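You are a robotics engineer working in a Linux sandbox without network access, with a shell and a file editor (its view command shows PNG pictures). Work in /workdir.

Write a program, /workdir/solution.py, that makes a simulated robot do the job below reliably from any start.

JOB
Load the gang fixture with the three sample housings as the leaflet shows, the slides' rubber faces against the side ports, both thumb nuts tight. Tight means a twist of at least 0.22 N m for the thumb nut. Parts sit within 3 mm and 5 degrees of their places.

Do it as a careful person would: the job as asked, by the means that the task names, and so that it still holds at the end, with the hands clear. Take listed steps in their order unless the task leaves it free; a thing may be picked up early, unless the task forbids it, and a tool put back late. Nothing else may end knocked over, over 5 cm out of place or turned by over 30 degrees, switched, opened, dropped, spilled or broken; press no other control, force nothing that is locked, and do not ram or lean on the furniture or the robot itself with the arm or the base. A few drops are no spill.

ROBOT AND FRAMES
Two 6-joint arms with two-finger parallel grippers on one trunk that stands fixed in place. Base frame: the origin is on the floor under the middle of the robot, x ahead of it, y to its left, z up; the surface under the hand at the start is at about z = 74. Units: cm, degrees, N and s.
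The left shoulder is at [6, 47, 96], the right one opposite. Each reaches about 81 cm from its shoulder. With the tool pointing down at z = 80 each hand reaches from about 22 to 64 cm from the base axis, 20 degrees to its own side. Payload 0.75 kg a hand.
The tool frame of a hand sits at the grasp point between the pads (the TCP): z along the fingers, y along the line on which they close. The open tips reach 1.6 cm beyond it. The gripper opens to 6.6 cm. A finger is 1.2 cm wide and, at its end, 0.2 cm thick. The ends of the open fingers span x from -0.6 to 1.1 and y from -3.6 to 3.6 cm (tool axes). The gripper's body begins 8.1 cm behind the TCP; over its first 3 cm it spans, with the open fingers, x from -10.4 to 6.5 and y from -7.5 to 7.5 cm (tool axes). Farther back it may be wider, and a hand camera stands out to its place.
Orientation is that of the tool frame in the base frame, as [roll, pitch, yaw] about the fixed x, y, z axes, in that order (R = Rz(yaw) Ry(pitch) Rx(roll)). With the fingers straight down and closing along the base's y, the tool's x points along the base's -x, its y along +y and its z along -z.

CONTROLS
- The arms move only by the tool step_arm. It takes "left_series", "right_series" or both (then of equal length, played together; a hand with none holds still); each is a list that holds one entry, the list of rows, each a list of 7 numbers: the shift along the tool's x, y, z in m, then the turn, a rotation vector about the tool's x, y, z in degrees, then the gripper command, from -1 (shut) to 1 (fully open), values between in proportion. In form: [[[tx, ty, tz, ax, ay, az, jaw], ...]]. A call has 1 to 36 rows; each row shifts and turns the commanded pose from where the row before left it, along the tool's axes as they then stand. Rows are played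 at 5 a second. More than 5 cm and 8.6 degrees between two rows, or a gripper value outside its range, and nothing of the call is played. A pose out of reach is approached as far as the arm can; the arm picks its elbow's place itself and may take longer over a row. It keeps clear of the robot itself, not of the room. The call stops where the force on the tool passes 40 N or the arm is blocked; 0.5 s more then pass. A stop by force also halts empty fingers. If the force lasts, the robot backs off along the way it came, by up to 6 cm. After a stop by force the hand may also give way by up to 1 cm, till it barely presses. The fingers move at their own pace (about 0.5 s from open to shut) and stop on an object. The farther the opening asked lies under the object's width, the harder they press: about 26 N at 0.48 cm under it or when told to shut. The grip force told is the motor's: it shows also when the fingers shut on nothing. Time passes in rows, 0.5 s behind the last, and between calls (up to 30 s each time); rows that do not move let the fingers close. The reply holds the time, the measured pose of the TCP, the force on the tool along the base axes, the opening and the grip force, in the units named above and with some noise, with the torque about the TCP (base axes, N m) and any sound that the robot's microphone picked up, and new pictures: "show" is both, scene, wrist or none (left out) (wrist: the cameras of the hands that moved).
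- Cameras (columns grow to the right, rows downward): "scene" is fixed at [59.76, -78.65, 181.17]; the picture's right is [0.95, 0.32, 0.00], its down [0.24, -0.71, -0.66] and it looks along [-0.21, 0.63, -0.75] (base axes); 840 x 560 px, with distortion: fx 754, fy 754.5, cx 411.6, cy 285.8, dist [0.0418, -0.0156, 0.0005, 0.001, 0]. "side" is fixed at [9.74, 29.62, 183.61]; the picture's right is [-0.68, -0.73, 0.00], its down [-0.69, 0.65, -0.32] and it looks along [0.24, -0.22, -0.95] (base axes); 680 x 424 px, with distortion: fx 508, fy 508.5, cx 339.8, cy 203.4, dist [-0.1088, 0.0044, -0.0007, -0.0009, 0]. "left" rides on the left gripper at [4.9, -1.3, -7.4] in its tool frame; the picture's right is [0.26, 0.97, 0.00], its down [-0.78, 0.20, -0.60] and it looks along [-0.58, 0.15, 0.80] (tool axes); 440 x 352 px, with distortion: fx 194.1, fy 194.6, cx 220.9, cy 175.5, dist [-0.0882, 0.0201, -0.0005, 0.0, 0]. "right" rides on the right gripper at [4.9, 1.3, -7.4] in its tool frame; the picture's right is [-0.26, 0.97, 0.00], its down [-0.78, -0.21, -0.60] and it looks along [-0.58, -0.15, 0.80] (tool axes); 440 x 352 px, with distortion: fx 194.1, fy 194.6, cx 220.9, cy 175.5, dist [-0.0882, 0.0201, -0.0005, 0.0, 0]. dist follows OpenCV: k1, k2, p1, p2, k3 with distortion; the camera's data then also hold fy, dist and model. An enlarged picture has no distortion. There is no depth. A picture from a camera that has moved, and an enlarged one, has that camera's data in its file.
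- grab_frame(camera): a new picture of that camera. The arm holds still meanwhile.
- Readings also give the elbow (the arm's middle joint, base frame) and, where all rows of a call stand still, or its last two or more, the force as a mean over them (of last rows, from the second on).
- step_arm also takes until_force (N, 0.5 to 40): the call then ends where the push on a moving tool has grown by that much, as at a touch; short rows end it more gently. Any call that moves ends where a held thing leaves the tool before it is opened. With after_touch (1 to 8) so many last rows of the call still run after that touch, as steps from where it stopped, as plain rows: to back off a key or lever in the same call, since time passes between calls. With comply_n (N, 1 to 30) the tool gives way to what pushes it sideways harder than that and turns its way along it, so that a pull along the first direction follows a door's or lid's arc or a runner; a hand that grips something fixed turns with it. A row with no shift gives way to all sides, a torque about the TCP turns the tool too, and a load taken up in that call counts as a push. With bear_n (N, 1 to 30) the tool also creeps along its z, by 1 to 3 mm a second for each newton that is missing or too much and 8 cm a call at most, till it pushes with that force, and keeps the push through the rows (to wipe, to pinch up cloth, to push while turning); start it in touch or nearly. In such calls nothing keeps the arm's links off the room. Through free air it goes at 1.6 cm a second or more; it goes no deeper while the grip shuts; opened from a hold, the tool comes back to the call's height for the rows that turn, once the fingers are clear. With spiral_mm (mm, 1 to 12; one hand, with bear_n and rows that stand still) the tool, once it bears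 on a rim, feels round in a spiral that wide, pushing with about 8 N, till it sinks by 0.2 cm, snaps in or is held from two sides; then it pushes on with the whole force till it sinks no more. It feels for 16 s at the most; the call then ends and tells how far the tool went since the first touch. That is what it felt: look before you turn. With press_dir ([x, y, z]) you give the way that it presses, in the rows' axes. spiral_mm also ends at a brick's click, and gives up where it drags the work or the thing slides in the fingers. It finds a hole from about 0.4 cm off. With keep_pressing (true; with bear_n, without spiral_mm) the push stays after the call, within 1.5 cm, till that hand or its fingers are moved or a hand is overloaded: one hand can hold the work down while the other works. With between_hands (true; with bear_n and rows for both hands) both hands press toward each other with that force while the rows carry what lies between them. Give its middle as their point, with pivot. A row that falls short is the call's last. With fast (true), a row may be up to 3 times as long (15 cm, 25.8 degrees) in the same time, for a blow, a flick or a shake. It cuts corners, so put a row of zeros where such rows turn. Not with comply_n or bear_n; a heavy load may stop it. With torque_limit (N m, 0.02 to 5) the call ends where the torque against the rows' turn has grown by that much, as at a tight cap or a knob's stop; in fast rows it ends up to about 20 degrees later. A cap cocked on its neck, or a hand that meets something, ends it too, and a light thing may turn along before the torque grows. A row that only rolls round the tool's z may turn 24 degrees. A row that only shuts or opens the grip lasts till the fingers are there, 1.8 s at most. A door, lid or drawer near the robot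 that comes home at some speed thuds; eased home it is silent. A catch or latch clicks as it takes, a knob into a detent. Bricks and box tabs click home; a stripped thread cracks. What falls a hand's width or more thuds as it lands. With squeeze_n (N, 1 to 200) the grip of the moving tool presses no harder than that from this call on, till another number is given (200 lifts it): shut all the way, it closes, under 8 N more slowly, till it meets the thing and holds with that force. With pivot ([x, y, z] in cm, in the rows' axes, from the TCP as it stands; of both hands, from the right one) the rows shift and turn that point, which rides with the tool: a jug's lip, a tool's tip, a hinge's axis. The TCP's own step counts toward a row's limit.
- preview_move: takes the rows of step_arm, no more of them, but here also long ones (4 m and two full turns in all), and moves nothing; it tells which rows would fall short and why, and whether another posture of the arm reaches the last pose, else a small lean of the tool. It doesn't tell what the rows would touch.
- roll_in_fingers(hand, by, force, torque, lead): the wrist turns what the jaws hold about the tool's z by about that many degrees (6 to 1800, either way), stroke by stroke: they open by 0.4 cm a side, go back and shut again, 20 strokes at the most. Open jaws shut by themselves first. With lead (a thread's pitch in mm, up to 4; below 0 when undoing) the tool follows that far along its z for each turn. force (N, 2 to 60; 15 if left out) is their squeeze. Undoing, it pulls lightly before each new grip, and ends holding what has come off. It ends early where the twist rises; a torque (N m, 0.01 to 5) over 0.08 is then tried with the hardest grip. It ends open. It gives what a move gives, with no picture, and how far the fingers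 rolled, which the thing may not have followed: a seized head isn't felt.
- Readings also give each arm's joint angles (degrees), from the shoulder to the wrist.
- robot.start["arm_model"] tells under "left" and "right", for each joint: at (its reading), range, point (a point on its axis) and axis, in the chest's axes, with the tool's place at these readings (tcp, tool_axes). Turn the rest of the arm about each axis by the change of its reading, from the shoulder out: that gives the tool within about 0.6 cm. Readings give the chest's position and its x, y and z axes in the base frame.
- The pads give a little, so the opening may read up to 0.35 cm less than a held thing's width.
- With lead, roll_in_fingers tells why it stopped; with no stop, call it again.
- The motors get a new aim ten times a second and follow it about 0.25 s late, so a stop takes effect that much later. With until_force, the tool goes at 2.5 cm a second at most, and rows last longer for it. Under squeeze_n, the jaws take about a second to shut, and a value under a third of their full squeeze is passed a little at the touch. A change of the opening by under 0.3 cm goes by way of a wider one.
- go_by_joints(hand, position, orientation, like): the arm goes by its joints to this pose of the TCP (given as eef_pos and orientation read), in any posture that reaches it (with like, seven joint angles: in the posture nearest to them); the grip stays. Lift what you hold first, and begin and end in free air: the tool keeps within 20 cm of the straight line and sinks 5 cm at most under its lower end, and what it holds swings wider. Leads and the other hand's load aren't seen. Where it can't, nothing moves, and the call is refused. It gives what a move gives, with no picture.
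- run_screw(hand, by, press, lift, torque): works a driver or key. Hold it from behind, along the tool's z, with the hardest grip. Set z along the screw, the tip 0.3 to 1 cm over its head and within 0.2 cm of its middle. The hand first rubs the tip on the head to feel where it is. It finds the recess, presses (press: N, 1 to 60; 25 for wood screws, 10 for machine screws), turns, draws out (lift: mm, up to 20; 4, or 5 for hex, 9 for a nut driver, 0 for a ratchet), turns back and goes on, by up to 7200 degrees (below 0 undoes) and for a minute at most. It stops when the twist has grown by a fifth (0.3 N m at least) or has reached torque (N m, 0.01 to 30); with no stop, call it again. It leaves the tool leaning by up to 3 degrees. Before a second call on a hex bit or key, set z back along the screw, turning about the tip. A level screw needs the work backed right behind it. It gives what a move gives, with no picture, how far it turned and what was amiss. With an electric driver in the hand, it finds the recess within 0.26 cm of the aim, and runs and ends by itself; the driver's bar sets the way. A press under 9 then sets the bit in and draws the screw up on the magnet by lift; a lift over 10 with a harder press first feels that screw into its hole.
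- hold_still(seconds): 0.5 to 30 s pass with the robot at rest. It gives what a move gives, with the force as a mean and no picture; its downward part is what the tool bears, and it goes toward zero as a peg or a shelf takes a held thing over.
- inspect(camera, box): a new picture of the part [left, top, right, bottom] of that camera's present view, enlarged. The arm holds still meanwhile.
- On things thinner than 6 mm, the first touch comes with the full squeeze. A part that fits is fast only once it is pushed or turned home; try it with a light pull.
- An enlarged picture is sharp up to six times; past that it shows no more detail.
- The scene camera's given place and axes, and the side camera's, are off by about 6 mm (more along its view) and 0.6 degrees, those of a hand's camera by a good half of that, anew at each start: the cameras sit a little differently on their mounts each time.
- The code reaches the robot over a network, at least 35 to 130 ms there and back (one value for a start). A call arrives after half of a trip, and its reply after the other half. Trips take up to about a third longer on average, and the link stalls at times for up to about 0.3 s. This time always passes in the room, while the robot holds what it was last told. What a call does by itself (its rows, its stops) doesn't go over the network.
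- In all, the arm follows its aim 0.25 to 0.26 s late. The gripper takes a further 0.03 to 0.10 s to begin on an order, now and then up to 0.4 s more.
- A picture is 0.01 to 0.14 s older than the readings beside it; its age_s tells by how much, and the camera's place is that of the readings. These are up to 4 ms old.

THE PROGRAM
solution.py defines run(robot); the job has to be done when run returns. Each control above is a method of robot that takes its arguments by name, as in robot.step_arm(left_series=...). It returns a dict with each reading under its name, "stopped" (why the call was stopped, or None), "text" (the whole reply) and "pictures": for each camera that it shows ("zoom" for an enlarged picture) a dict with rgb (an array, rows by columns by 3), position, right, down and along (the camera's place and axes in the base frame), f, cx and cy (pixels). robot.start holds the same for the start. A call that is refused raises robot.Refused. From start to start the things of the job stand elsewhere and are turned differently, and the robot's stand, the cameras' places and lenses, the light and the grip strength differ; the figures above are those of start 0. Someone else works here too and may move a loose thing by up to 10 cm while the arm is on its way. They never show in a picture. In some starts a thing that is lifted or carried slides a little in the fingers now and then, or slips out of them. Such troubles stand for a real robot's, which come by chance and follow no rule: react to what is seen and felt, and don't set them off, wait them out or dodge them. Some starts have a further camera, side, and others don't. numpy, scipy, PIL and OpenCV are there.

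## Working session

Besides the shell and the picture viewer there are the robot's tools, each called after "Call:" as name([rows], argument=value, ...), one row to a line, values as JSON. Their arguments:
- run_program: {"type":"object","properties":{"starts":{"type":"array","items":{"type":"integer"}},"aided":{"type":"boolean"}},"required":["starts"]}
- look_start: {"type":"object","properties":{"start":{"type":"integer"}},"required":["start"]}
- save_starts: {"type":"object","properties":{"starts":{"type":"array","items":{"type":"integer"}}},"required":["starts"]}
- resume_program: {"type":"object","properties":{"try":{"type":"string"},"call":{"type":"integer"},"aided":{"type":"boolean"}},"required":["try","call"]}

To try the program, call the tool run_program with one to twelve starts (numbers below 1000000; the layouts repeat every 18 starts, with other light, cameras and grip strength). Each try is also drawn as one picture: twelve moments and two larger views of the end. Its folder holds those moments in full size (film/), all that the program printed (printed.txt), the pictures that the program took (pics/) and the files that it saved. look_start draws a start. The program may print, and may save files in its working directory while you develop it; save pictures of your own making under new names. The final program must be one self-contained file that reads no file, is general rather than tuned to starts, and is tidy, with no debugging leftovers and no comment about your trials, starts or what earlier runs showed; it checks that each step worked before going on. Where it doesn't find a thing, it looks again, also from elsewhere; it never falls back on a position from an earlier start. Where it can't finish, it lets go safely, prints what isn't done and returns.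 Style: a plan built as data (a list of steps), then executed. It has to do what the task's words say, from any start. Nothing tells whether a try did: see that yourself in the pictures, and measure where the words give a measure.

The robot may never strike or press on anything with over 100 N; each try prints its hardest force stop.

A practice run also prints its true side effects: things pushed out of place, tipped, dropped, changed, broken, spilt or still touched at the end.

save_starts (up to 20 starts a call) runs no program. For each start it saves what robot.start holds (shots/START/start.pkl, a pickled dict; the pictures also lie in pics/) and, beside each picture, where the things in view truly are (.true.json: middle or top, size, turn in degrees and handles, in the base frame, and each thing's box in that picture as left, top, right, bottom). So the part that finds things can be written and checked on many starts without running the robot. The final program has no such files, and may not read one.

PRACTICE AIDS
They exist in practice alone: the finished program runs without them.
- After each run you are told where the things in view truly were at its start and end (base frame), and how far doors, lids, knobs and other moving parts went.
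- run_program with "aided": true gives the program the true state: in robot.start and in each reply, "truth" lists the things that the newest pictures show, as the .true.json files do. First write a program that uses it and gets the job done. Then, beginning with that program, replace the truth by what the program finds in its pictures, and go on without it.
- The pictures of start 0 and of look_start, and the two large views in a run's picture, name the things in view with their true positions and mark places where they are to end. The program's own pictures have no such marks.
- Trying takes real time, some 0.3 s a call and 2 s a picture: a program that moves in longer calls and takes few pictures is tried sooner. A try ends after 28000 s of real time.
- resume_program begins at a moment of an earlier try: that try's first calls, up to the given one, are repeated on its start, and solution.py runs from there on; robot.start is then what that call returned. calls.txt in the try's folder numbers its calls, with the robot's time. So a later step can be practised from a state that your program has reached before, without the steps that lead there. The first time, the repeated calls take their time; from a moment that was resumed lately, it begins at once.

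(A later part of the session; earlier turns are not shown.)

Call:
run_program(starts=[96,97,98,99,100,101,102,103,104,105,106,107])

```text
start 96: the program ran to its end; ended at 1315 s after 702 calls; force stops 0; side effects: none; picture: runs/049_start96/film.png
truly, at the start (base frame, cm): sample housing middle [52.9, 45.2, 79.2], turned 170.0 degrees; blanking slide middle [37.2, -4.6, 79.9], turned -81.0 degrees; sealing sleeve middle [41.1, -17.3, 74.9], turned -74.0 degrees; test nipple middle [30.7, 0.4, 75.8], turned 149.0 degrees; sample housing middle [50.3, 55.4, 79.2], turned 174.0 degrees; blanking slide middle [41.9, -3.8, 79.9], turned -81.0 degrees; sealing sleeve middle [61.2, -18.3, 74.9], turned 91.0 degrees; test nipple middle [61.2, -8.6, 75.8], turned -55.0 degrees; sample housing middle [38.6, 65.3, 79.2], turned -18.0 degrees; blanking slide middle [46.7, -3.1, 79.9], turned -81.0 degrees; sealing sleeve middle [37.0, -22.6, 74.9], turned -33.0 degrees; test nipple middle [62.5, 5.5, 75.8], turned 88.0 degrees; clamp bar middle [24.6, 2.3, 74.6], turned -85.0 degrees; thumb nut middle [27.0, 29.5, 74.9], turned -127.0 degrees; thumb nut middle [36.1, 47.1, 74.9], turned 180.0 degrees; slide holder middle [42.0, -3.8, 75.5], turned -81.0 degrees
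truly, at the end (base frame, cm): sample housing middle [45.6, 11.9, 81.4], turned -180.0 degrees; blanking slide middle [53.6, 21.0, 81.5], turned -89.0 degrees; sealing sleeve middle [46.1, 30.1, 84.2], turned 60.0 degrees; test nipple middle [46.1, 30.1, 85.8], turned -180.0 degrees; sample housing middle [45.5, 20.9, 81.4], turned -180.0 degrees; blanking slide middle [53.6, 30.0, 81.5], turned -90.0 degrees; sealing sleeve middle [46.1, 12.0, 84.3], turned 135.0 degrees; test nipple middle [46.1, 12.0, 85.8], turned -9.0 degrees; sample housing middle [45.5, 30.1, 81.4], turned 180.0 degrees; blanking slide middle [53.6, 12.0, 81.5], turned -90.0 degrees; sealing sleeve middle [46.0, 20.9, 84.3], turned 88.0 degrees; test nipple middle [46.1, 21.0, 85.8], turned 162.0 degrees; clamp bar middle [45.9, 21.1, 87.1], turned -90.0 degrees; thumb nut middle [46.0, 36.5, 88.6], turned -68.0 degrees; thumb nut middle [46.0, 5.5, 88.7], turned 150.0 degrees; brown mailer left back ear middle [46.3, -52.1, 74.1], turned to 0.0 degrees (shut 90.0, open 0.0)
truly, parts that move: brown mailer left back ear turns from 90 (shut) to 0 (open) degrees: 0 at the start, 0 to 0 on the way, 0 at the end; brown mailer left inner wall turns from 90 (shut) to 0 (open) degrees: 0 at the start, 0 to 0 on the way, 0 at the end; brown mailer left lid wing turns from 90 (shut) to 0 (open) degrees: 0 at the start, 0 to 0 on the way, 0 at the end
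The left nut takes 0.3 N m after 6.7 turns.
The right nut takes 0.3 N m after 6.1 turns.
The left nut takes 0.3 N m after 6.7 turns.
The right nut takes 0.3 N m after 6.1 turns.
The fixture is loaded and both nuts are tight.

start 97: the program ran to its end; ended at 2214 s after 1482 calls; force stops 0; side effects: none; picture: runs/049_start97/film.png
truly, at the start (base frame, cm): sample housing middle [71.2, 22.2, 79.2], turned 169.0 degrees; blanking slide middle [51.9, -22.0, 79.9], turned -92.0 degrees; sealing sleeve middle [38.9, -41.0, 74.9], turned -138.0 degrees; test nipple middle [45.6, -22.4, 75.8], turned -75.0 degrees; sample housing middle [62.5, 31.0, 79.2], turned 175.0 degrees; blanking slide middle [56.7, -22.1, 79.9], turned -92.0 degrees; sealing sleeve middle [46.1, -17.8, 74.9], turned -7.0 degrees; test nipple middle [37.3, -30.4, 75.8], turned -106.0 degrees; sample housing middle [60.7, 41.8, 79.2], turned 160.0 degrees; blanking slide middle [61.5, -22.2, 79.9], turned -92.0 degrees; sealing sleeve middle [45.5, -35.3, 74.9], turned 156.0 degrees; test nipple middle [37.8, -16.8, 75.8], turned -74.0 degrees; clamp bar middle [41.3, 4.8, 74.6], turned 97.0 degrees; thumb nut middle [40.8, 26.8, 74.9], turned -54.0 degrees; thumb nut middle [40.5, 41.9, 74.9], turned 175.0 degrees; slide holder middle [56.7, -22.1, 75.5], turned -92.0 degrees
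truly, at the end (base frame, cm): sample housing middle [55.6, 1.1, 81.4], turned 180.0 degrees; blanking slide middle [63.6, 1.0, 81.5], turned -90.0 degrees; sealing sleeve middle [56.1, 1.0, 84.3], turned 56.0 degrees; test nipple middle [56.1, -7.9, 85.8], turned -31.0 degrees; sample housing middle [55.6, -7.9, 81.4], turned -180.0 degrees; blanking slide middle [63.6, 10.0, 81.5], turned -90.0 degrees; sealing sleeve middle [56.0, 9.9, 84.2], turned 24.0 degrees; test nipple middle [56.1, 1.0, 85.8], turned 103.0 degrees; sample housing middle [55.6, 9.9, 81.4], turned -180.0 degrees; blanking slide middle [63.6, -8.0, 81.5], turned -90.0 degrees; sealing sleeve middle [56.1, -7.9, 84.3], turned -125.0 degrees; test nipple middle [56.0, 9.9, 85.8], turned -14.0 degrees; clamp bar middle [55.9, 1.0, 87.1], turned 90.0 degrees; thumb nut middle [56.0, -14.5, 88.7], turned -65.0 degrees; thumb nut middle [56.0, 16.5, 88.6], turned 1.0 degrees; brown mailer left inner wall middle [47.8, -63.8, 74.1], turned to 0.0 degrees (shut 90.0, open 0.0)
truly, parts that move: brown mailer left inner wall turns from 90 (shut) to 0 (open) degrees: 0 at the start, 0 to 0 on the way, 0 at the end
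load: the slide has slid in the fingers
The left nut takes 0.3 N m after 6.7 turns.
The right nut takes 0.3 N m after 6.1 turns.
The left nut takes 0.3 N m after 6.7 turns.
The right nut takes 0.3 N m after 6.1 turns.
The fixture is loaded and both nuts are tight.

start 98: the program ran to its end; ended at 1500 s after 921 calls; force stops 0; side effects: none; picture: runs/049_start98/film.png
truly, at the start (base frame, cm): sample housing middle [45.1, 34.9, 79.2], turned -174.0 degrees; blanking slide middle [46.1, -12.4, 79.9], turned -99.0 degrees; sealing sleeve middle [36.2, -26.0, 74.9], turned 167.0 degrees; test nipple middle [48.9, -28.6, 75.8], turned -24.0 degrees; sample housing middle [46.3, 45.9, 79.2], turned 180.0 degrees; blanking slide middle [50.8, -13.2, 79.9], turned -99.0 degrees; sealing sleeve middle [54.0, -33.3, 74.9], turned 82.0 degrees; test nipple middle [39.9, -11.7, 75.8], turned 101.0 degrees; sample housing middle [46.4, 55.6, 79.2], turned -173.0 degrees; blanking slide middle [55.6, -13.9, 79.9], turned -99.0 degrees; sealing sleeve middle [63.2, 5.6, 74.9], turned -109.0 degrees; test nipple middle [37.7, -21.1, 75.8], turned -77.0 degrees; clamp bar middle [29.9, -4.9, 74.6], turned 79.0 degrees; thumb nut middle [30.8, 27.5, 74.9], turned -43.0 degrees; thumb nut middle [32.4, 50.4, 74.9], turned 16.0 degrees; nipple holder middle [49.0, -22.0, 75.0], turned -90.0 degrees
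truly, at the end (base frame, cm): sample housing middle [45.6, 2.1, 81.4], turned 180.0 degrees; blanking slide middle [53.6, 11.1, 81.5], turned -90.0 degrees; sealing sleeve middle [46.1, 11.1, 84.3], turned 60.0 degrees; test nipple middle [46.1, 2.1, 85.8], turned -24.0 degrees; sample housing middle [45.6, 11.1, 81.4], turned 180.0 degrees; blanking slide middle [53.6, 20.0, 81.5], turned -90.0 degrees; sealing sleeve middle [46.1, 2.1, 84.3], turned 55.0 degrees; test nipple middle [45.9, 20.0, 85.8], turned 162.0 degrees; sample housing middle [45.5, 20.0, 81.4], turned 180.0 degrees; blanking slide middle [53.6, 2.0, 81.5], turned -90.0 degrees; sealing sleeve middle [46.0, 20.0, 84.2], turned -133.0 degrees; test nipple middle [46.1, 11.1, 85.8], turned 56.0 degrees; clamp bar middle [45.9, 11.0, 87.2], turned 90.0 degrees; thumb nut middle [46.0, -4.5, 88.7], turned 152.0 degrees; thumb nut middle [46.0, 26.5, 88.6], turned 102.0 degrees; brown mailer left wall top middle [37.8, -57.3, 74.1], turned to 0.0 degrees (shut 90.0, open 0.0)
truly, parts that move: brown mailer left wall top turns from 90 (shut) to 0 (open) degrees: 0 at the start, 0 to 0 on the way, 0 at the end; brown mailer left inner wall turns from 90 (shut) to 0 (open) degrees: 0 at the start, 0 to 0 on the way, 0 at the end
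The left nut takes 0.3 N m after 6.7 turns.
The right nut takes 0.3 N m after 6.0 turns.
The left nut takes 0.3 N m after 6.7 turns.
The right nut takes 0.3 N m after 6.0 turns.
The fixture is loaded and both nuts are tight.

start 99: the program ran to its end; ended at 1760 s after 972 calls; force stops 0; side effects: none; picture: runs/049_start99/film.png
truly, at the start (base frame, cm): sample housing middle [55.2, 33.8, 79.2], turned -177.0 degrees; blanking slide middle [40.6, -13.5, 79.9], turned -90.0 degrees; sealing sleeve middle [60.0, 3.0, 74.9], turned 29.0 degrees; test nipple middle [39.4, -32.2, 75.8], turned 167.0 degrees; sample housing middle [47.8, 47.9, 79.2], turned 171.0 degrees; blanking slide middle [45.4, -13.4, 79.9], turned -90.0 degrees; sealing sleeve middle [33.0, -19.2, 74.9], turned -169.0 degrees; test nipple middle [62.1, -26.2, 75.8], turned 58.0 degrees; sample housing middle [43.5, 57.3, 79.2], turned -6.0 degrees; blanking slide middle [50.2, -13.4, 79.9], turned -90.0 degrees; sealing sleeve middle [57.0, -11.8, 74.9], turned 171.0 degrees; test nipple middle [60.1, 7.9, 75.1], turned 113.0 degrees; clamp bar middle [30.5, 6.2, 74.6], turned -82.0 degrees; thumb nut middle [33.7, 32.1, 74.9], turned -80.0 degrees; thumb nut middle [33.1, 38.5, 74.9], turned -178.0 degrees; slide holder middle [45.5, -13.4, 75.5], turned -90.0 degrees
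truly, at the end (base frame, cm): sample housing middle [45.6, 2.1, 81.4], turned 180.0 degrees; blanking slide middle [53.6, 2.0, 81.5], turned -90.0 degrees; sealing sleeve middle [46.0, 11.0, 84.3], turned 31.0 degrees; test nipple middle [46.0, 2.1, 85.8], turned -72.0 degrees; sample housing middle [45.5, 11.0, 81.4], turned 180.0 degrees; blanking slide middle [53.6, 11.0, 81.5], turned -90.0 degrees; sealing sleeve middle [46.0, 19.9, 84.2], turned -18.0 degrees; test nipple middle [46.1, 11.0, 85.8], turned 51.0 degrees; sample housing middle [45.5, 19.9, 81.4], turned -180.0 degrees; blanking slide middle [53.6, 20.0, 81.5], turned -90.0 degrees; sealing sleeve middle [46.0, 2.1, 84.3], turned 172.0 degrees; test nipple middle [46.0, 19.9, 85.8], turned 53.0 degrees; clamp bar middle [45.9, 10.9, 87.2], turned -90.0 degrees; thumb nut middle [46.0, -4.5, 88.7], turned 33.0 degrees; thumb nut middle [46.0, 26.5, 88.6], turned -94.0 degrees; brown mailer left wall top middle [37.8, -57.3, 74.1], turned to 0.0 degrees (shut 90.0, open 0.0)
truly, parts that move: brown mailer left wall top turns from 90 (shut) to 0 (open) degrees: 0 at the start, 0 to 0 on the way, 0 at the end
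load: a slide is not where it was
load: the slide has slid in the fingers
load: the slide has slid in the fingers
load: the bar has slid in the fingers
The left nut takes 0.3 N m after 6.8 turns.
The right nut takes 0.3 N m after 6.1 turns.
The left nut takes 0.3 N m after 6.9 turns.
The right nut takes 0.3 N m after 6.2 turns.
The fixture is loaded and both nuts are tight.

start 100: the program ran to its end; ended at 1674 s after 975 calls; force stops 0; side effects: none; picture: runs/049_start100/film.png
truly, at the start (base frame, cm): sample housing middle [49.6, 29.9, 79.2], turned -169.0 degrees; blanking slide middle [37.1, -17.6, 79.9], turned -100.0 degrees; sealing sleeve middle [40.3, -29.0, 74.9], turned 8.0 degrees; test nipple middle [30.8, -20.2, 75.8], turned 77.0 degrees; sample housing middle [56.5, 39.2, 79.2], turned 176.0 degrees; blanking slide middle [41.9, -18.4, 79.9], turned -100.0 degrees; sealing sleeve middle [30.2, 8.8, 74.9], turned -161.0 degrees; test nipple middle [58.4, -37.9, 75.8], turned 26.0 degrees; sample housing middle [55.4, 50.5, 79.2], turned -178.0 degrees; blanking slide middle [46.6, -19.2, 79.9], turned -100.0 degrees; sealing sleeve middle [31.0, -13.5, 74.9], turned -3.0 degrees; test nipple middle [66.4, -5.8, 75.8], turned -77.0 degrees; clamp bar middle [36.4, 7.6, 74.6], turned -93.0 degrees; thumb nut middle [33.9, 30.3, 74.9], turned 18.0 degrees; thumb nut middle [35.9, 41.1, 74.9], turned -8.0 degrees; slide holder middle [41.9, -18.4, 75.5], turned -100.0 degrees
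truly, at the end (base frame, cm): sample housing middle [50.5, -3.1, 81.4], turned -180.0 degrees; blanking slide middle [58.6, 6.0, 81.5], turned -90.0 degrees; sealing sleeve middle [51.1, -3.1, 84.3], turned -78.0 degrees; test nipple middle [51.0, 6.1, 85.8], turned 25.0 degrees; sample housing middle [50.5, 6.1, 81.4], turned -180.0 degrees; blanking slide middle [58.6, -3.0, 81.5], turned -90.0 degrees; sealing sleeve middle [51.0, 14.9, 84.2], turned -103.0 degrees; test nipple middle [50.9, 14.9, 85.8], turned 101.0 degrees; sample housing middle [50.5, 14.9, 81.4], turned -180.0 degrees; blanking slide middle [58.6, 15.1, 81.5], turned -90.0 degrees; sealing sleeve middle [51.0, 6.1, 84.3], turned 58.0 degrees; test nipple middle [51.1, -3.0, 85.8], turned -124.0 degrees; clamp bar middle [50.9, 6.1, 87.2], turned -90.0 degrees; thumb nut middle [51.0, -9.5, 88.7], turned 0.0 degrees; thumb nut middle [51.0, 21.5, 88.6], turned 78.0 degrees; brown mailer left inner wall middle [42.8, -58.8, 74.1], turned to 0.0 degrees (shut 90.0, open 0.0)
truly, parts that move: brown mailer left inner wall turns from 90 (shut) to 0 (open) degrees: 0 at the start, 0 to 0 on the way, 0 at the end
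load: a nipple is not where it was
The left nut takes 0.3 N m after 6.8 turns.
The right nut takes 0.3 N m after 6.0 turns.
The left nut takes 0.3 N m after 6.9 turns.
The right nut takes 0.3 N m after 6.1 turns.
The fixture is loaded and both nuts are tight.

start 101: the program ran to its end; ended at 1491 s after 855 calls; force stops 1, the hardest at 54 N; side effects: none; picture: runs/049_start101/film.png
truly, at the start (base frame, cm): sample housing middle [56.1, 24.1, 79.2], turned -157.0 degrees; blanking slide middle [54.3, -23.9, 79.9], turned -97.0 degrees; sealing sleeve middle [47.6, -42.1, 74.9], turned -86.0 degrees; test nipple middle [57.9, -43.1, 75.8], turned 166.0 degrees; sample housing middle [59.0, 34.3, 79.2], turned 177.0 degrees; blanking slide middle [59.0, -24.4, 79.9], turned -97.0 degrees; sealing sleeve middle [43.8, -27.3, 74.9], turned -106.0 degrees; test nipple middle [36.8, -22.4, 75.8], turned -64.0 degrees; sample housing middle [61.4, 46.4, 79.2], turned 180.0 degrees; blanking slide middle [63.8, -25.0, 79.9], turned -97.0 degrees; sealing sleeve middle [71.5, -18.0, 74.9], turned 127.0 degrees; test nipple middle [72.3, -23.0, 75.8], turned 105.0 degrees; clamp bar middle [39.1, 6.3, 74.6], turned -94.0 degrees; thumb nut middle [47.9, 36.4, 74.9], turned 175.0 degrees; thumb nut middle [39.6, 33.8, 74.9], turned -128.0 degrees
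truly, at the end (base frame, cm): sample housing middle [55.5, 1.1, 81.4], turned 180.0 degrees; blanking slide middle [63.6, 10.0, 81.5], turned -90.0 degrees; sealing sleeve middle [56.0, 1.1, 84.3], turned -164.0 degrees; test nipple middle [55.9, 9.9, 85.8], turned 136.0 degrees; sample housing middle [55.5, -7.9, 81.4], turned 180.0 degrees; blanking slide middle [63.6, -7.9, 81.5], turned -90.0 degrees; sealing sleeve middle [56.0, 9.9, 84.2], turned 165.0 degrees; test nipple middle [56.0, 1.1, 85.8], turned -154.0 degrees; sample housing middle [55.4, 10.0, 81.4], turned -179.0 degrees; blanking slide middle [63.6, 1.0, 81.5], turned -90.0 degrees; sealing sleeve middle [56.0, -7.9, 84.3], turned 150.0 degrees; test nipple middle [56.0, -7.9, 85.8], turned 27.0 degrees; clamp bar middle [55.9, 1.0, 87.2], turned -90.0 degrees; thumb nut middle [56.0, -14.5, 88.9], turned 40.0 degrees; thumb nut middle [56.0, 16.5, 88.6], turned 179.0 degrees; brown mailer left inner wall middle [47.8, -63.8, 74.1], turned to 0.0 degrees (shut 90.0, open 0.0)
truly, parts that move: brown mailer left inner wall turns from 90 (shut) to 0 (open) degrees: 0 at the start, 0 to 0 on the way, 0 at the end
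load: a nipple is not where it was
load: the right arm was stopped: stopped in row 9 (right hand): the force on the tool passed its limit at 54 N (the readings are from after the stop); the commanded pose is now the measured one
The left nut takes 0.3 N m after 7.2 turns.
The right nut takes 0.3 N m after 4.1 turns.
The left nut takes 0.3 N m after 7.2 turns.
The right nut takes 0.3 N m after 4.2 turns.
The fixture is loaded and both nuts are tight.

start 102: the program ran to its end; ended at 1221 s after 684 calls; force stops 0; side effects: none; picture: runs/049_start102/film.png
truly, at the start (base frame, cm): sample housing middle [50.0, 30.0, 79.2], turned -178.0 degrees; blanking slide middle [37.2, -19.8, 79.9], turned -83.0 degrees; sealing sleeve middle [54.2, -17.4, 74.9], turned 50.0 degrees; test nipple middle [28.6, -34.4, 75.8], turned 22.0 degrees; sample housing middle [51.5, 39.2, 79.2], turned 178.0 degrees; blanking slide middle [42.0, -19.3, 79.9], turned -83.0 degrees; sealing sleeve middle [62.8, -21.9, 74.9], turned -89.0 degrees; test nipple middle [27.6, -28.3, 75.8], turned -143.0 degrees; sample housing middle [46.7, 49.3, 79.2], turned -6.0 degrees; blanking slide middle [46.7, -18.7, 79.9], turned -83.0 degrees; sealing sleeve middle [30.2, -13.1, 74.9], turned -151.0 degrees; test nipple middle [33.9, -34.4, 75.8], turned 116.0 degrees; clamp bar middle [24.4, 14.6, 74.6], turned -73.0 degrees; thumb nut middle [37.2, 33.7, 74.9], turned 116.0 degrees; thumb nut middle [27.2, 37.0, 74.9], turned -108.0 degrees; slide holder middle [42.0, -19.2, 75.5], turned -83.0 degrees
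truly, at the end (base frame, cm): sample housing middle [40.5, 6.1, 81.4], turned 180.0 degrees; blanking slide middle [48.6, -3.0, 81.5], turned -90.0 degrees; sealing sleeve middle [41.0, 6.0, 84.3], turned 48.0 degrees; test nipple middle [40.9, -3.1, 85.8], turned 37.0 degrees; sample housing middle [40.4, -3.1, 81.4], turned 180.0 degrees; blanking slide middle [48.6, 15.0, 81.5], turned -90.0 degrees; sealing sleeve middle [40.9, -3.1, 84.3], turned -105.0 degrees; test nipple middle [41.0, 15.1, 85.8], turned 66.0 degrees; sample housing middle [40.6, 15.1, 81.4], turned -180.0 degrees; blanking slide middle [48.6, 6.0, 81.5], turned -91.0 degrees; sealing sleeve middle [41.1, 15.1, 84.2], turned -61.0 degrees; test nipple middle [41.0, 6.0, 85.8], turned -64.0 degrees; clamp bar middle [40.9, 6.0, 87.1], turned -90.0 degrees; thumb nut middle [41.0, -9.5, 88.7], turned -94.0 degrees; thumb nut middle [41.0, 21.5, 88.6], turned -8.0 degrees; bush pack middle [40.5, -46.0, 75.0], turned -84.0 degrees
truly, parts that move: brown mailer left inner wall turns from 90 (shut) to 0 (open) degrees: 0 at the start, 0 to 0 on the way, 0 at the end
The left nut takes 0.3 N m after 6.7 turns.
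The right nut takes 0.3 N m after 6.1 turns.
The left nut takes 0.3 N m after 6.8 turns.
The right nut takes 0.3 N m after 6.1 turns.
The fixture is loaded and both nuts are tight.

start 103: the program ran to its end; ended at 1559 s after 835 calls; force stops 0; side effects: none; picture: runs/049_start103/film.png
truly, at the start (base frame, cm): sample housing middle [48.1, 32.8, 79.2], turned 141.0 degrees; blanking slide middle [40.4, -11.8, 79.9], turned -92.0 degrees; sealing sleeve middle [28.3, -8.0, 74.9], turned 74.0 degrees; test nipple middle [59.2, -20.7, 75.8], turned -180.0 degrees; sample housing middle [54.4, 47.8, 79.2], turned -170.0 degrees; blanking slide middle [45.2, -12.0, 79.9], turned -92.0 degrees; sealing sleeve middle [30.1, -17.2, 74.9], turned -120.0 degrees; test nipple middle [61.5, 5.7, 75.8], turned 97.0 degrees; sample housing middle [46.0, 57.2, 79.2], turned -170.0 degrees; blanking slide middle [50.0, -12.2, 79.9], turned -92.0 degrees; sealing sleeve middle [59.4, -10.5, 74.9], turned 107.0 degrees; test nipple middle [62.4, 1.0, 75.8], turned 105.0 degrees; clamp bar middle [29.8, 13.5, 74.6], turned -99.0 degrees; thumb nut middle [34.1, 34.5, 74.9], turned 154.0 degrees; thumb nut middle [28.3, 45.7, 74.9], turned -12.0 degrees; slide holder middle [45.3, -12.0, 75.5], turned -92.0 degrees
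truly, at the end (base frame, cm): sample housing middle [45.4, 11.1, 81.4], turned 180.0 degrees; blanking slide middle [53.6, 11.0, 81.5], turned -90.0 degrees; sealing sleeve middle [46.0, 19.9, 84.3], turned 149.0 degrees; test nipple middle [46.1, 19.8, 85.8], turned -121.0 degrees; sample housing middle [45.4, 1.9, 81.4], turned 180.0 degrees; blanking slide middle [53.6, 20.0, 81.5], turned -90.0 degrees; sealing sleeve middle [46.0, 11.1, 84.3], turned -45.0 degrees; test nipple middle [66.1, 16.8, 75.1], turned -41.0 degrees; sample housing middle [45.5, 19.9, 81.4], turned 180.0 degrees; blanking slide middle [53.6, 2.0, 81.5], turned -90.0 degrees; sealing sleeve middle [45.9, 1.9, 84.3], turned 82.0 degrees; test nipple middle [46.0, 11.1, 85.8], turned -97.0 degrees; clamp bar middle [29.8, 13.5, 74.6], turned -99.0 degrees; thumb nut middle [34.1, 34.5, 74.9], turned 154.0 degrees; thumb nut middle [28.3, 45.7, 74.9], turned -12.0 degrees; brown mailer left wall top middle [37.8, -57.3, 74.1], turned to 0.0 degrees (shut 90.0, open 0.0)
truly, parts that move: brown mailer left wall top turns from 90 (shut) to 0 (open) degrees: 0 at the start, 0 to 0 on the way, 0 at the end
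fetch: a nipple was missed
load: a nipple cannot be gripped where it seems to be
load: a nipple cannot be gripped where it seems to be
load: a nipple cannot be gripped where it seems to be
load: a nipple cannot be gripped where it seems to be
load: a nipple cannot be gripped where it seems to be
load: a nipple cannot be gripped where it seems to be
load: a nipple cannot be gripped where it seems to be
load: a nipple cannot be gripped where it seems to be
load: a nipple cannot be gripped where it seems to be
load: a nipple cannot be gripped where it seems to be
load: a nipple cannot be gripped where it seems to be
Not done: load right nipple; load bar; load right nut; load left nut; tighten left nut; tighten right nut; tighten left nut; tighten right nut; park

start 104: the program ran to its end; ended at 1379 s after 803 calls; force stops 0; side effects: none; picture: runs/049_start104/film.png
truly, at the start (base frame, cm): sample housing middle [55.5, 25.1, 79.2], turned -174.0 degrees; blanking slide middle [48.4, -24.8, 79.9], turned -85.0 degrees; sealing sleeve middle [59.4, -38.6, 74.9], turned 27.0 degrees; test nipple middle [40.2, -23.5, 75.8], turned -105.0 degrees; sample housing middle [62.7, 34.0, 79.2], turned 177.0 degrees; blanking slide middle [53.2, -24.3, 79.9], turned -85.0 degrees; sealing sleeve middle [35.1, -20.3, 74.9], turned -112.0 degrees; test nipple middle [63.6, -23.6, 75.8], turned 149.0 degrees; sample housing middle [57.3, 43.1, 79.2], turned 177.0 degrees; blanking slide middle [58.0, -23.9, 79.9], turned -85.0 degrees; sealing sleeve middle [37.1, -1.3, 74.9], turned 79.0 degrees; test nipple middle [46.4, -34.6, 75.8], turned -37.0 degrees; clamp bar middle [42.8, -1.2, 74.6], turned -90.0 degrees; thumb nut middle [36.6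, 27.2, 74.9], turned 55.0 degrees; thumb nut middle [44.5, 39.0, 74.9], turned -1.0 degrees; slide holder middle [53.3, -24.3, 75.5], turned -85.0 degrees
truly, at the end (base frame, cm): sample housing middle [55.4, 1.0, 81.4], turned -180.0 degrees; blanking slide middle [63.6, 10.0, 81.5], turned -89.0 degrees; sealing sleeve middle [55.9, 1.1, 84.3], turned 105.0 degrees; test nipple middle [55.9, 1.1, 85.8], turned 150.0 degrees; sample housing middle [55.5, -7.9, 81.4], turned 180.0 degrees; blanking slide middle [63.6, 1.1, 81.5], turned -90.0 degrees; sealing sleeve middle [56.0, -7.8, 84.3], turned 145.0 degrees; test nipple middle [56.0, -7.8, 85.8], turned 149.0 degrees; sample housing middle [55.5, 10.0, 81.4], turned -180.0 degrees; blanking slide middle [63.6, -8.0, 81.5], turned -90.0 degrees; sealing sleeve middle [56.1, 9.9, 84.2], turned 123.0 degrees; test nipple middle [56.0, 9.9, 85.8], turned 53.0 degrees; clamp bar middle [55.9, 1.1, 87.2], turned -90.0 degrees; thumb nut middle [56.0, 16.5, 88.6], turned -125.0 degrees; thumb nut middle [56.0, -14.5, 88.7], turned -92.0 degrees; brown mailer left inner wall middle [47.8, -63.8, 74.1], turned to 0.0 degrees (shut 90.0, open 0.0)
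truly, parts that move: brown mailer left inner wall turns from 90 (shut) to 0 (open) degrees: 0 at the start, 0 to 0 on the way, 0 at the end
The left nut takes 0.3 N m after 6.8 turns.
The right nut takes 0.3 N m after 5.9 turns.
The left nut takes 0.3 N m after 6.8 turns.
The right nut takes 0.3 N m after 5.9 turns.
The fixture is loaded and both nuts are tight.

start 105: the program ran to its end; ended at 1339 s after 765 calls; force stops 1, the hardest at 46 N; side effects: none; picture: runs/049_start105/film.png
truly, at the start (base frame, cm): sample housing middle [48.1, 34.3, 79.2], turned 176.0 degrees; blanking slide middle [42.9, -13.2, 79.9], turned -86.0 degrees; sealing sleeve middle [64.8, -10.5, 74.9], turned -145.0 degrees; test nipple middle [36.7, -16.6, 75.8], turned -97.0 degrees; sample housing middle [49.6, 43.2, 79.2], turned -172.0 degrees; blanking slide middle [47.7, -12.8, 79.9], turned -86.0 degrees; sealing sleeve middle [43.4, -33.5, 74.9], turned -6.0 degrees; test nipple middle [31.4, 0.2, 75.8], turned -60.0 degrees; sample housing middle [38.5, 52.6, 79.2], turned 171.0 degrees; blanking slide middle [52.5, -12.5, 79.9], turned -86.0 degrees; sealing sleeve middle [29.0, -12.9, 74.9], turned 15.0 degrees; test nipple middle [60.1, -5.5, 75.8], turned 104.0 degrees; clamp bar middle [34.8, 21.6, 74.6], turned -87.0 degrees; thumb nut middle [27.9, 34.9, 74.9], turned 123.0 degrees; thumb nut middle [30.4, 43.4, 74.9], turned -113.0 degrees; slide holder middle [47.7, -12.8, 75.5], turned -86.0 degrees
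truly, at the end (base frame, cm): sample housing middle [45.5, 2.0, 81.4], turned -180.0 degrees; blanking slide middle [53.6, 11.0, 81.5], turned -90.0 degrees; sealing sleeve middle [46.1, 2.0, 84.3], turned -153.0 degrees; test nipple middle [45.9, 10.9, 85.8], turned 7.0 degrees; sample housing middle [45.4, 11.0, 81.4], turned -180.0 degrees; blanking slide middle [53.6, 20.0, 81.5], turned -90.0 degrees; sealing sleeve middle [45.9, 11.0, 84.3], turned -124.0 degrees; test nipple middle [46.0, 19.9, 85.8], turned -62.0 degrees; sample housing middle [45.5, 20.0, 81.4], turned 180.0 degrees; blanking slide middle [53.6, 2.0, 81.5], turned -90.0 degrees; sealing sleeve middle [46.0, 20.0, 84.2], turned 105.0 degrees; test nipple middle [46.1, 2.1, 85.8], turned -30.0 degrees; clamp bar middle [45.9, 11.1, 87.2], turned -90.0 degrees; thumb nut middle [46.0, -4.5, 88.8], turned 62.0 degrees; thumb nut middle [46.0, 26.5, 88.6], turned -134.0 degrees; brown mailer left wall top middle [37.8, -57.3, 74.1], turned to 0.0 degrees (shut 90.0, open 0.0)
truly, parts that move: brown mailer left wall top turns from 90 (shut) to 0 (open) degrees: 0 at the start, 0 to 0 on the way, 0 at the end
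load: a nipple is not where it was
load: the right arm was stopped: stopped in row 16 (right hand): the force on the tool passed its limit at 46 N (the readings are from after the stop); the commanded pose is now the measured one
The left nut takes 0.3 N m after 7.1 turns.
The right nut takes 0.3 N m after 5.5 turns.
The left nut takes 0.3 N m after 7.1 turns.
The right nut takes 0.3 N m after 5.5 turns.
The fixture is loaded and both nuts are tight.

start 106: the program ran to its end; ended at 1740 s after 1020 calls; force stops 0; side effects: none; picture: runs/049_start106/film.png
truly, at the start (base frame, cm): sample housing middle [49.3, 33.4, 79.2], turned -18.0 degrees; blanking slide middle [44.6, -14.0, 79.9], turned -84.0 degrees; sealing sleeve middle [49.7, -33.0, 74.9], turned 148.0 degrees; test nipple middle [33.1, -9.1, 75.8], turned 142.0 degrees; sample housing middle [51.2, 43.9, 79.2], turned 179.0 degrees; blanking slide middle [49.4, -13.5, 79.9], turned -84.0 degrees; sealing sleeve middle [69.8, -17.4, 74.9], turned -171.0 degrees; test nipple middle [32.3, -13.8, 75.8], turned -92.0 degrees; sample housing middle [68.4, 48.7, 79.2], turned 147.0 degrees; blanking slide middle [54.2, -13.0, 79.9], turned -84.0 degrees; sealing sleeve middle [37.3, -13.8, 74.9], turned -5.0 degrees; test nipple middle [38.2, -23.2, 75.8], turned 25.0 degrees; clamp bar middle [24.8, 11.7, 74.6], turned -91.0 degrees; thumb nut middle [32.4, 24.3, 74.9], turned 124.0 degrees; thumb nut middle [29.4, 37.4, 74.9], turned 128.0 degrees; brown mailer middle [37.8, -73.0, 74.1], turned -90.0 degrees
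truly, at the end (base frame, cm): sample housing middle [45.5, 11.1, 81.4], turned -180.0 degrees; blanking slide middle [53.6, 11.0, 81.5], turned -90.0 degrees; sealing sleeve middle [45.9, 11.1, 84.3], turned 66.0 degrees; test nipple middle [46.0, 19.9, 85.8], turned -173.0 degrees; sample housing middle [45.6, 2.1, 81.4], turned 180.0 degrees; blanking slide middle [53.6, 20.0, 81.5], turned -90.0 degrees; sealing sleeve middle [46.0, 2.1, 84.3], turned 178.0 degrees; test nipple middle [45.9, 11.1, 85.8], turned -78.0 degrees; sample housing middle [45.5, 19.9, 81.4], turned 180.0 degrees; blanking slide middle [53.6, 2.0, 81.5], turned -90.0 degrees; sealing sleeve middle [46.0, 19.9, 84.2], turned 105.0 degrees; test nipple middle [46.1, 2.1, 85.8], turned -19.0 degrees; clamp bar middle [45.9, 11.1, 87.2], turned -90.0 degrees; thumb nut middle [46.0, -4.5, 88.8], turned -99.0 degrees; thumb nut middle [46.0, 26.5, 88.6], turned 101.0 degrees; brown mailer left wall top middle [37.8, -57.3, 74.1], turned to 0.0 degrees (shut 90.0, open 0.0)
truly, parts that move: brown mailer left wall top turns from 90 (shut) to 0 (open) degrees: 0 at the start, 0 to 0 on the way, 0 at the end
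load: the slide has slid in the fingers
load: the right arm has not got to where it was sent
load: the slide has slid in the fingers
load: the slide has slid in the fingers
load: a slide is not where it was
load: the slide has slid in the fingers
load: the right nut binds
The left nut takes 0.3 N m after 7.1 turns.
The right nut takes 0.3 N m after 6.3 turns.
The left nut takes 0.3 N m after 7.2 turns.
The right nut takes 0.3 N m after 6.3 turns.
The fixture is loaded and both nuts are tight.

start 107: the program ran to its end; ended at 1299 s after 694 calls; force stops 0; side effects: none; picture: runs/049_start107/film.png
truly, at the start (base frame, cm): sample housing middle [44.2, 31.0, 79.2], turned -175.0 degrees; blanking slide middle [39.7, -19.6, 79.9], turned -81.0 degrees; sealing sleeve middle [35.0, -33.1, 74.9], turned -160.0 degrees; test nipple middle [29.3, -20.8, 75.9], turned -58.0 degrees; sample housing middle [48.3, 38.8, 79.2], turned 177.0 degrees; blanking slide middle [44.5, -18.9, 79.9], turned -81.0 degrees; sealing sleeve middle [60.9, -20.7, 74.9], turned 102.0 degrees; test nipple middle [52.2, -9.4, 75.8], turned 62.0 degrees; sample housing middle [55.1, 49.1, 79.2], turned 155.0 degrees; blanking slide middle [49.2, -18.2, 79.9], turned -81.0 degrees; sealing sleeve middle [61.2, -26.5, 74.9], turned 84.0 degrees; test nipple middle [32.1, -19.8, 75.1], turned 105.0 degrees; clamp bar middle [23.4, 7.4, 74.6], turned -80.0 degrees; thumb nut middle [28.1, 32.4, 74.9], turned 77.0 degrees; thumb nut middle [31.3, 40.5, 74.9], turned 0.0 degrees; slide holder middle [44.5, -18.9, 75.5], turned -81.0 degrees
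truly, at the end (base frame, cm): sample housing middle [40.6, 6.1, 81.4], turned -180.0 degrees; blanking slide middle [48.6, -2.9, 81.5], turned -90.0 degrees; sealing sleeve middle [40.9, 15.1, 84.2], turned 52.0 degrees; test nipple middle [40.9, 15.1, 85.8], turned -179.0 degrees; sample housing middle [40.6, -3.0, 81.4], turned -180.0 degrees; blanking slide middle [48.6, 15.0, 81.5], turned -90.0 degrees; sealing sleeve middle [41.1, -2.9, 84.3], turned 87.0 degrees; test nipple middle [41.1, 6.1, 85.8], turned 30.0 degrees; sample housing middle [40.4, 15.1, 81.4], turned 180.0 degrees; blanking slide middle [48.6, 6.0, 81.5], turned -90.0 degrees; sealing sleeve middle [41.0, 6.1, 84.3], turned 86.0 degrees; test nipple middle [41.1, -3.0, 85.8], turned -87.0 degrees; clamp bar middle [40.9, 6.0, 87.2], turned -90.0 degrees; thumb nut middle [41.0, -9.5, 88.7], turned -137.0 degrees; thumb nut middle [41.0, 21.5, 88.6], turned 105.0 degrees; bush pack middle [40.5, -46.0, 75.0], turned -84.0 degrees
The left nut takes 0.3 N m after 6.8 turns.
The right nut takes 0.3 N m after 5.9 turns.
The left nut takes 0.3 N m after 6.8 turns.
The right nut takes 0.3 N m after 6.0 turns.
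The fixture is loaded and both nuts are tight.
```

View /workdir/runs/049_start103/film.png

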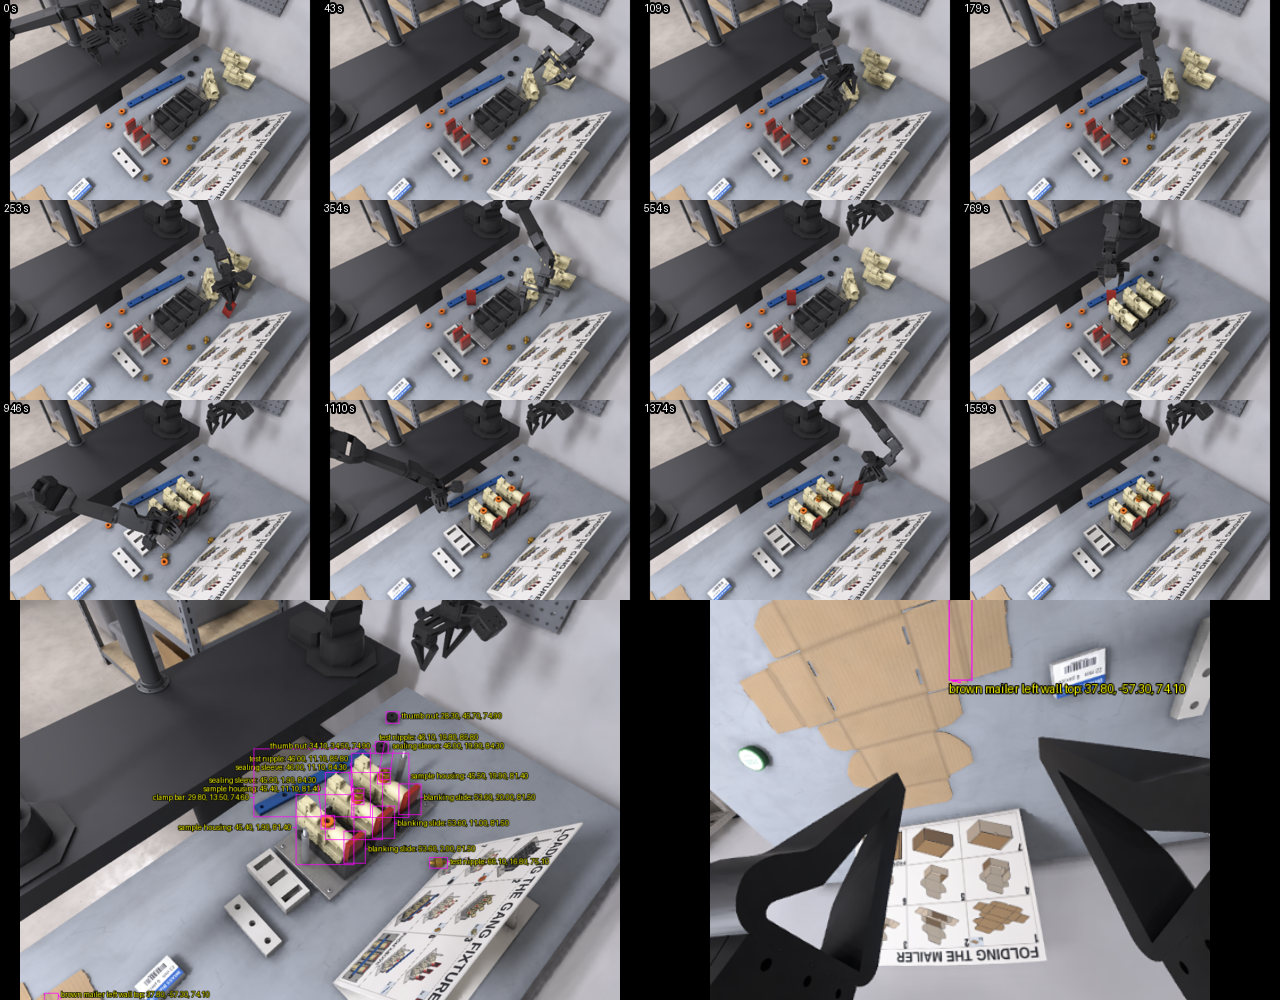

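```bash
cd /workdir; cat pv.py; ls runs/049_start103/pics | head -60 | tr '\n' ' '; grep -n "log(" solution.py
```

```text
import sys,glob,cv2,numpy as np
run=sys.argv[1]; a=int(sys.argv[2]); n=int(sys.argv[3]); only=sys.argv[4] if len(sys.argv)>4 else ''
fs=sorted(glob.glob(f'/workdir/runs/{run}/pics/*{only}.png'),key=lambda f:int(f.split('/')[-1].split('_')[0]))
fs=[f for f in fs if int(f.split('/')[-1].split('_')[0])>=a][:n]
ims=[]
for f in fs:
    im=cv2.resize(cv2.imread(f),(330,264)); cv2.putText(im,f.split('/')[-1][:-4],(5,20),0,.6,(0,255,255),2); ims.append(im)
while len(ims)%4: ims.append(0*ims[0])
cv2.imwrite('/workdir/tmp/show.png',np.vstack([np.hstack(ims[i:i+4]) for i in range(0,len(ims),4)]))
000_left.json 000_left.png 000_right.json 000_right.png 000_scene.json 000_scene.png 000_side.json 000_side.png 001_left.json 001_left.png 002_right.json 002_right.png 009_left.json 009_left.png 013_left.json 013_left.png 016_left.json 016_left.png 018_left.json 018_left.png 021_left.json 021_left.png 024_left.json 024_left.png 026_left.json 026_left.png 030_right.json 030_right.png 033_right.json 033_right.png 035_right.json 035_right.png 038_right.json 038_right.png 041_right.json 041_right.png 043_right.json 043_right.png 046_right.json 046_right.png 050_left.json 050_left.png 053_left.json 053_left.png 055_left.json 055_left.png 058_left.json 058_left.png 061_left.json 061_left.png 064_right.json 064_right.png 067_right.json 067_right.png 069_right.json 069_right.png 072_right.json 072_right.png 074_right.json 074_right.png 242:        levels = np.log(cv2.GaussianBlur(self.rgb.astype(np.float32), (0, 0), 0.8) + 8) - table
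249:            image = cv2.GaussianBlur(np.log(self.rgb.astype(np.float32) + 18), (0, 0), 0.8 * scale)
774:    return np.log(np.percentile(np.vstack(seen), 58, axis=0) + 8).astype(np.float32)
```

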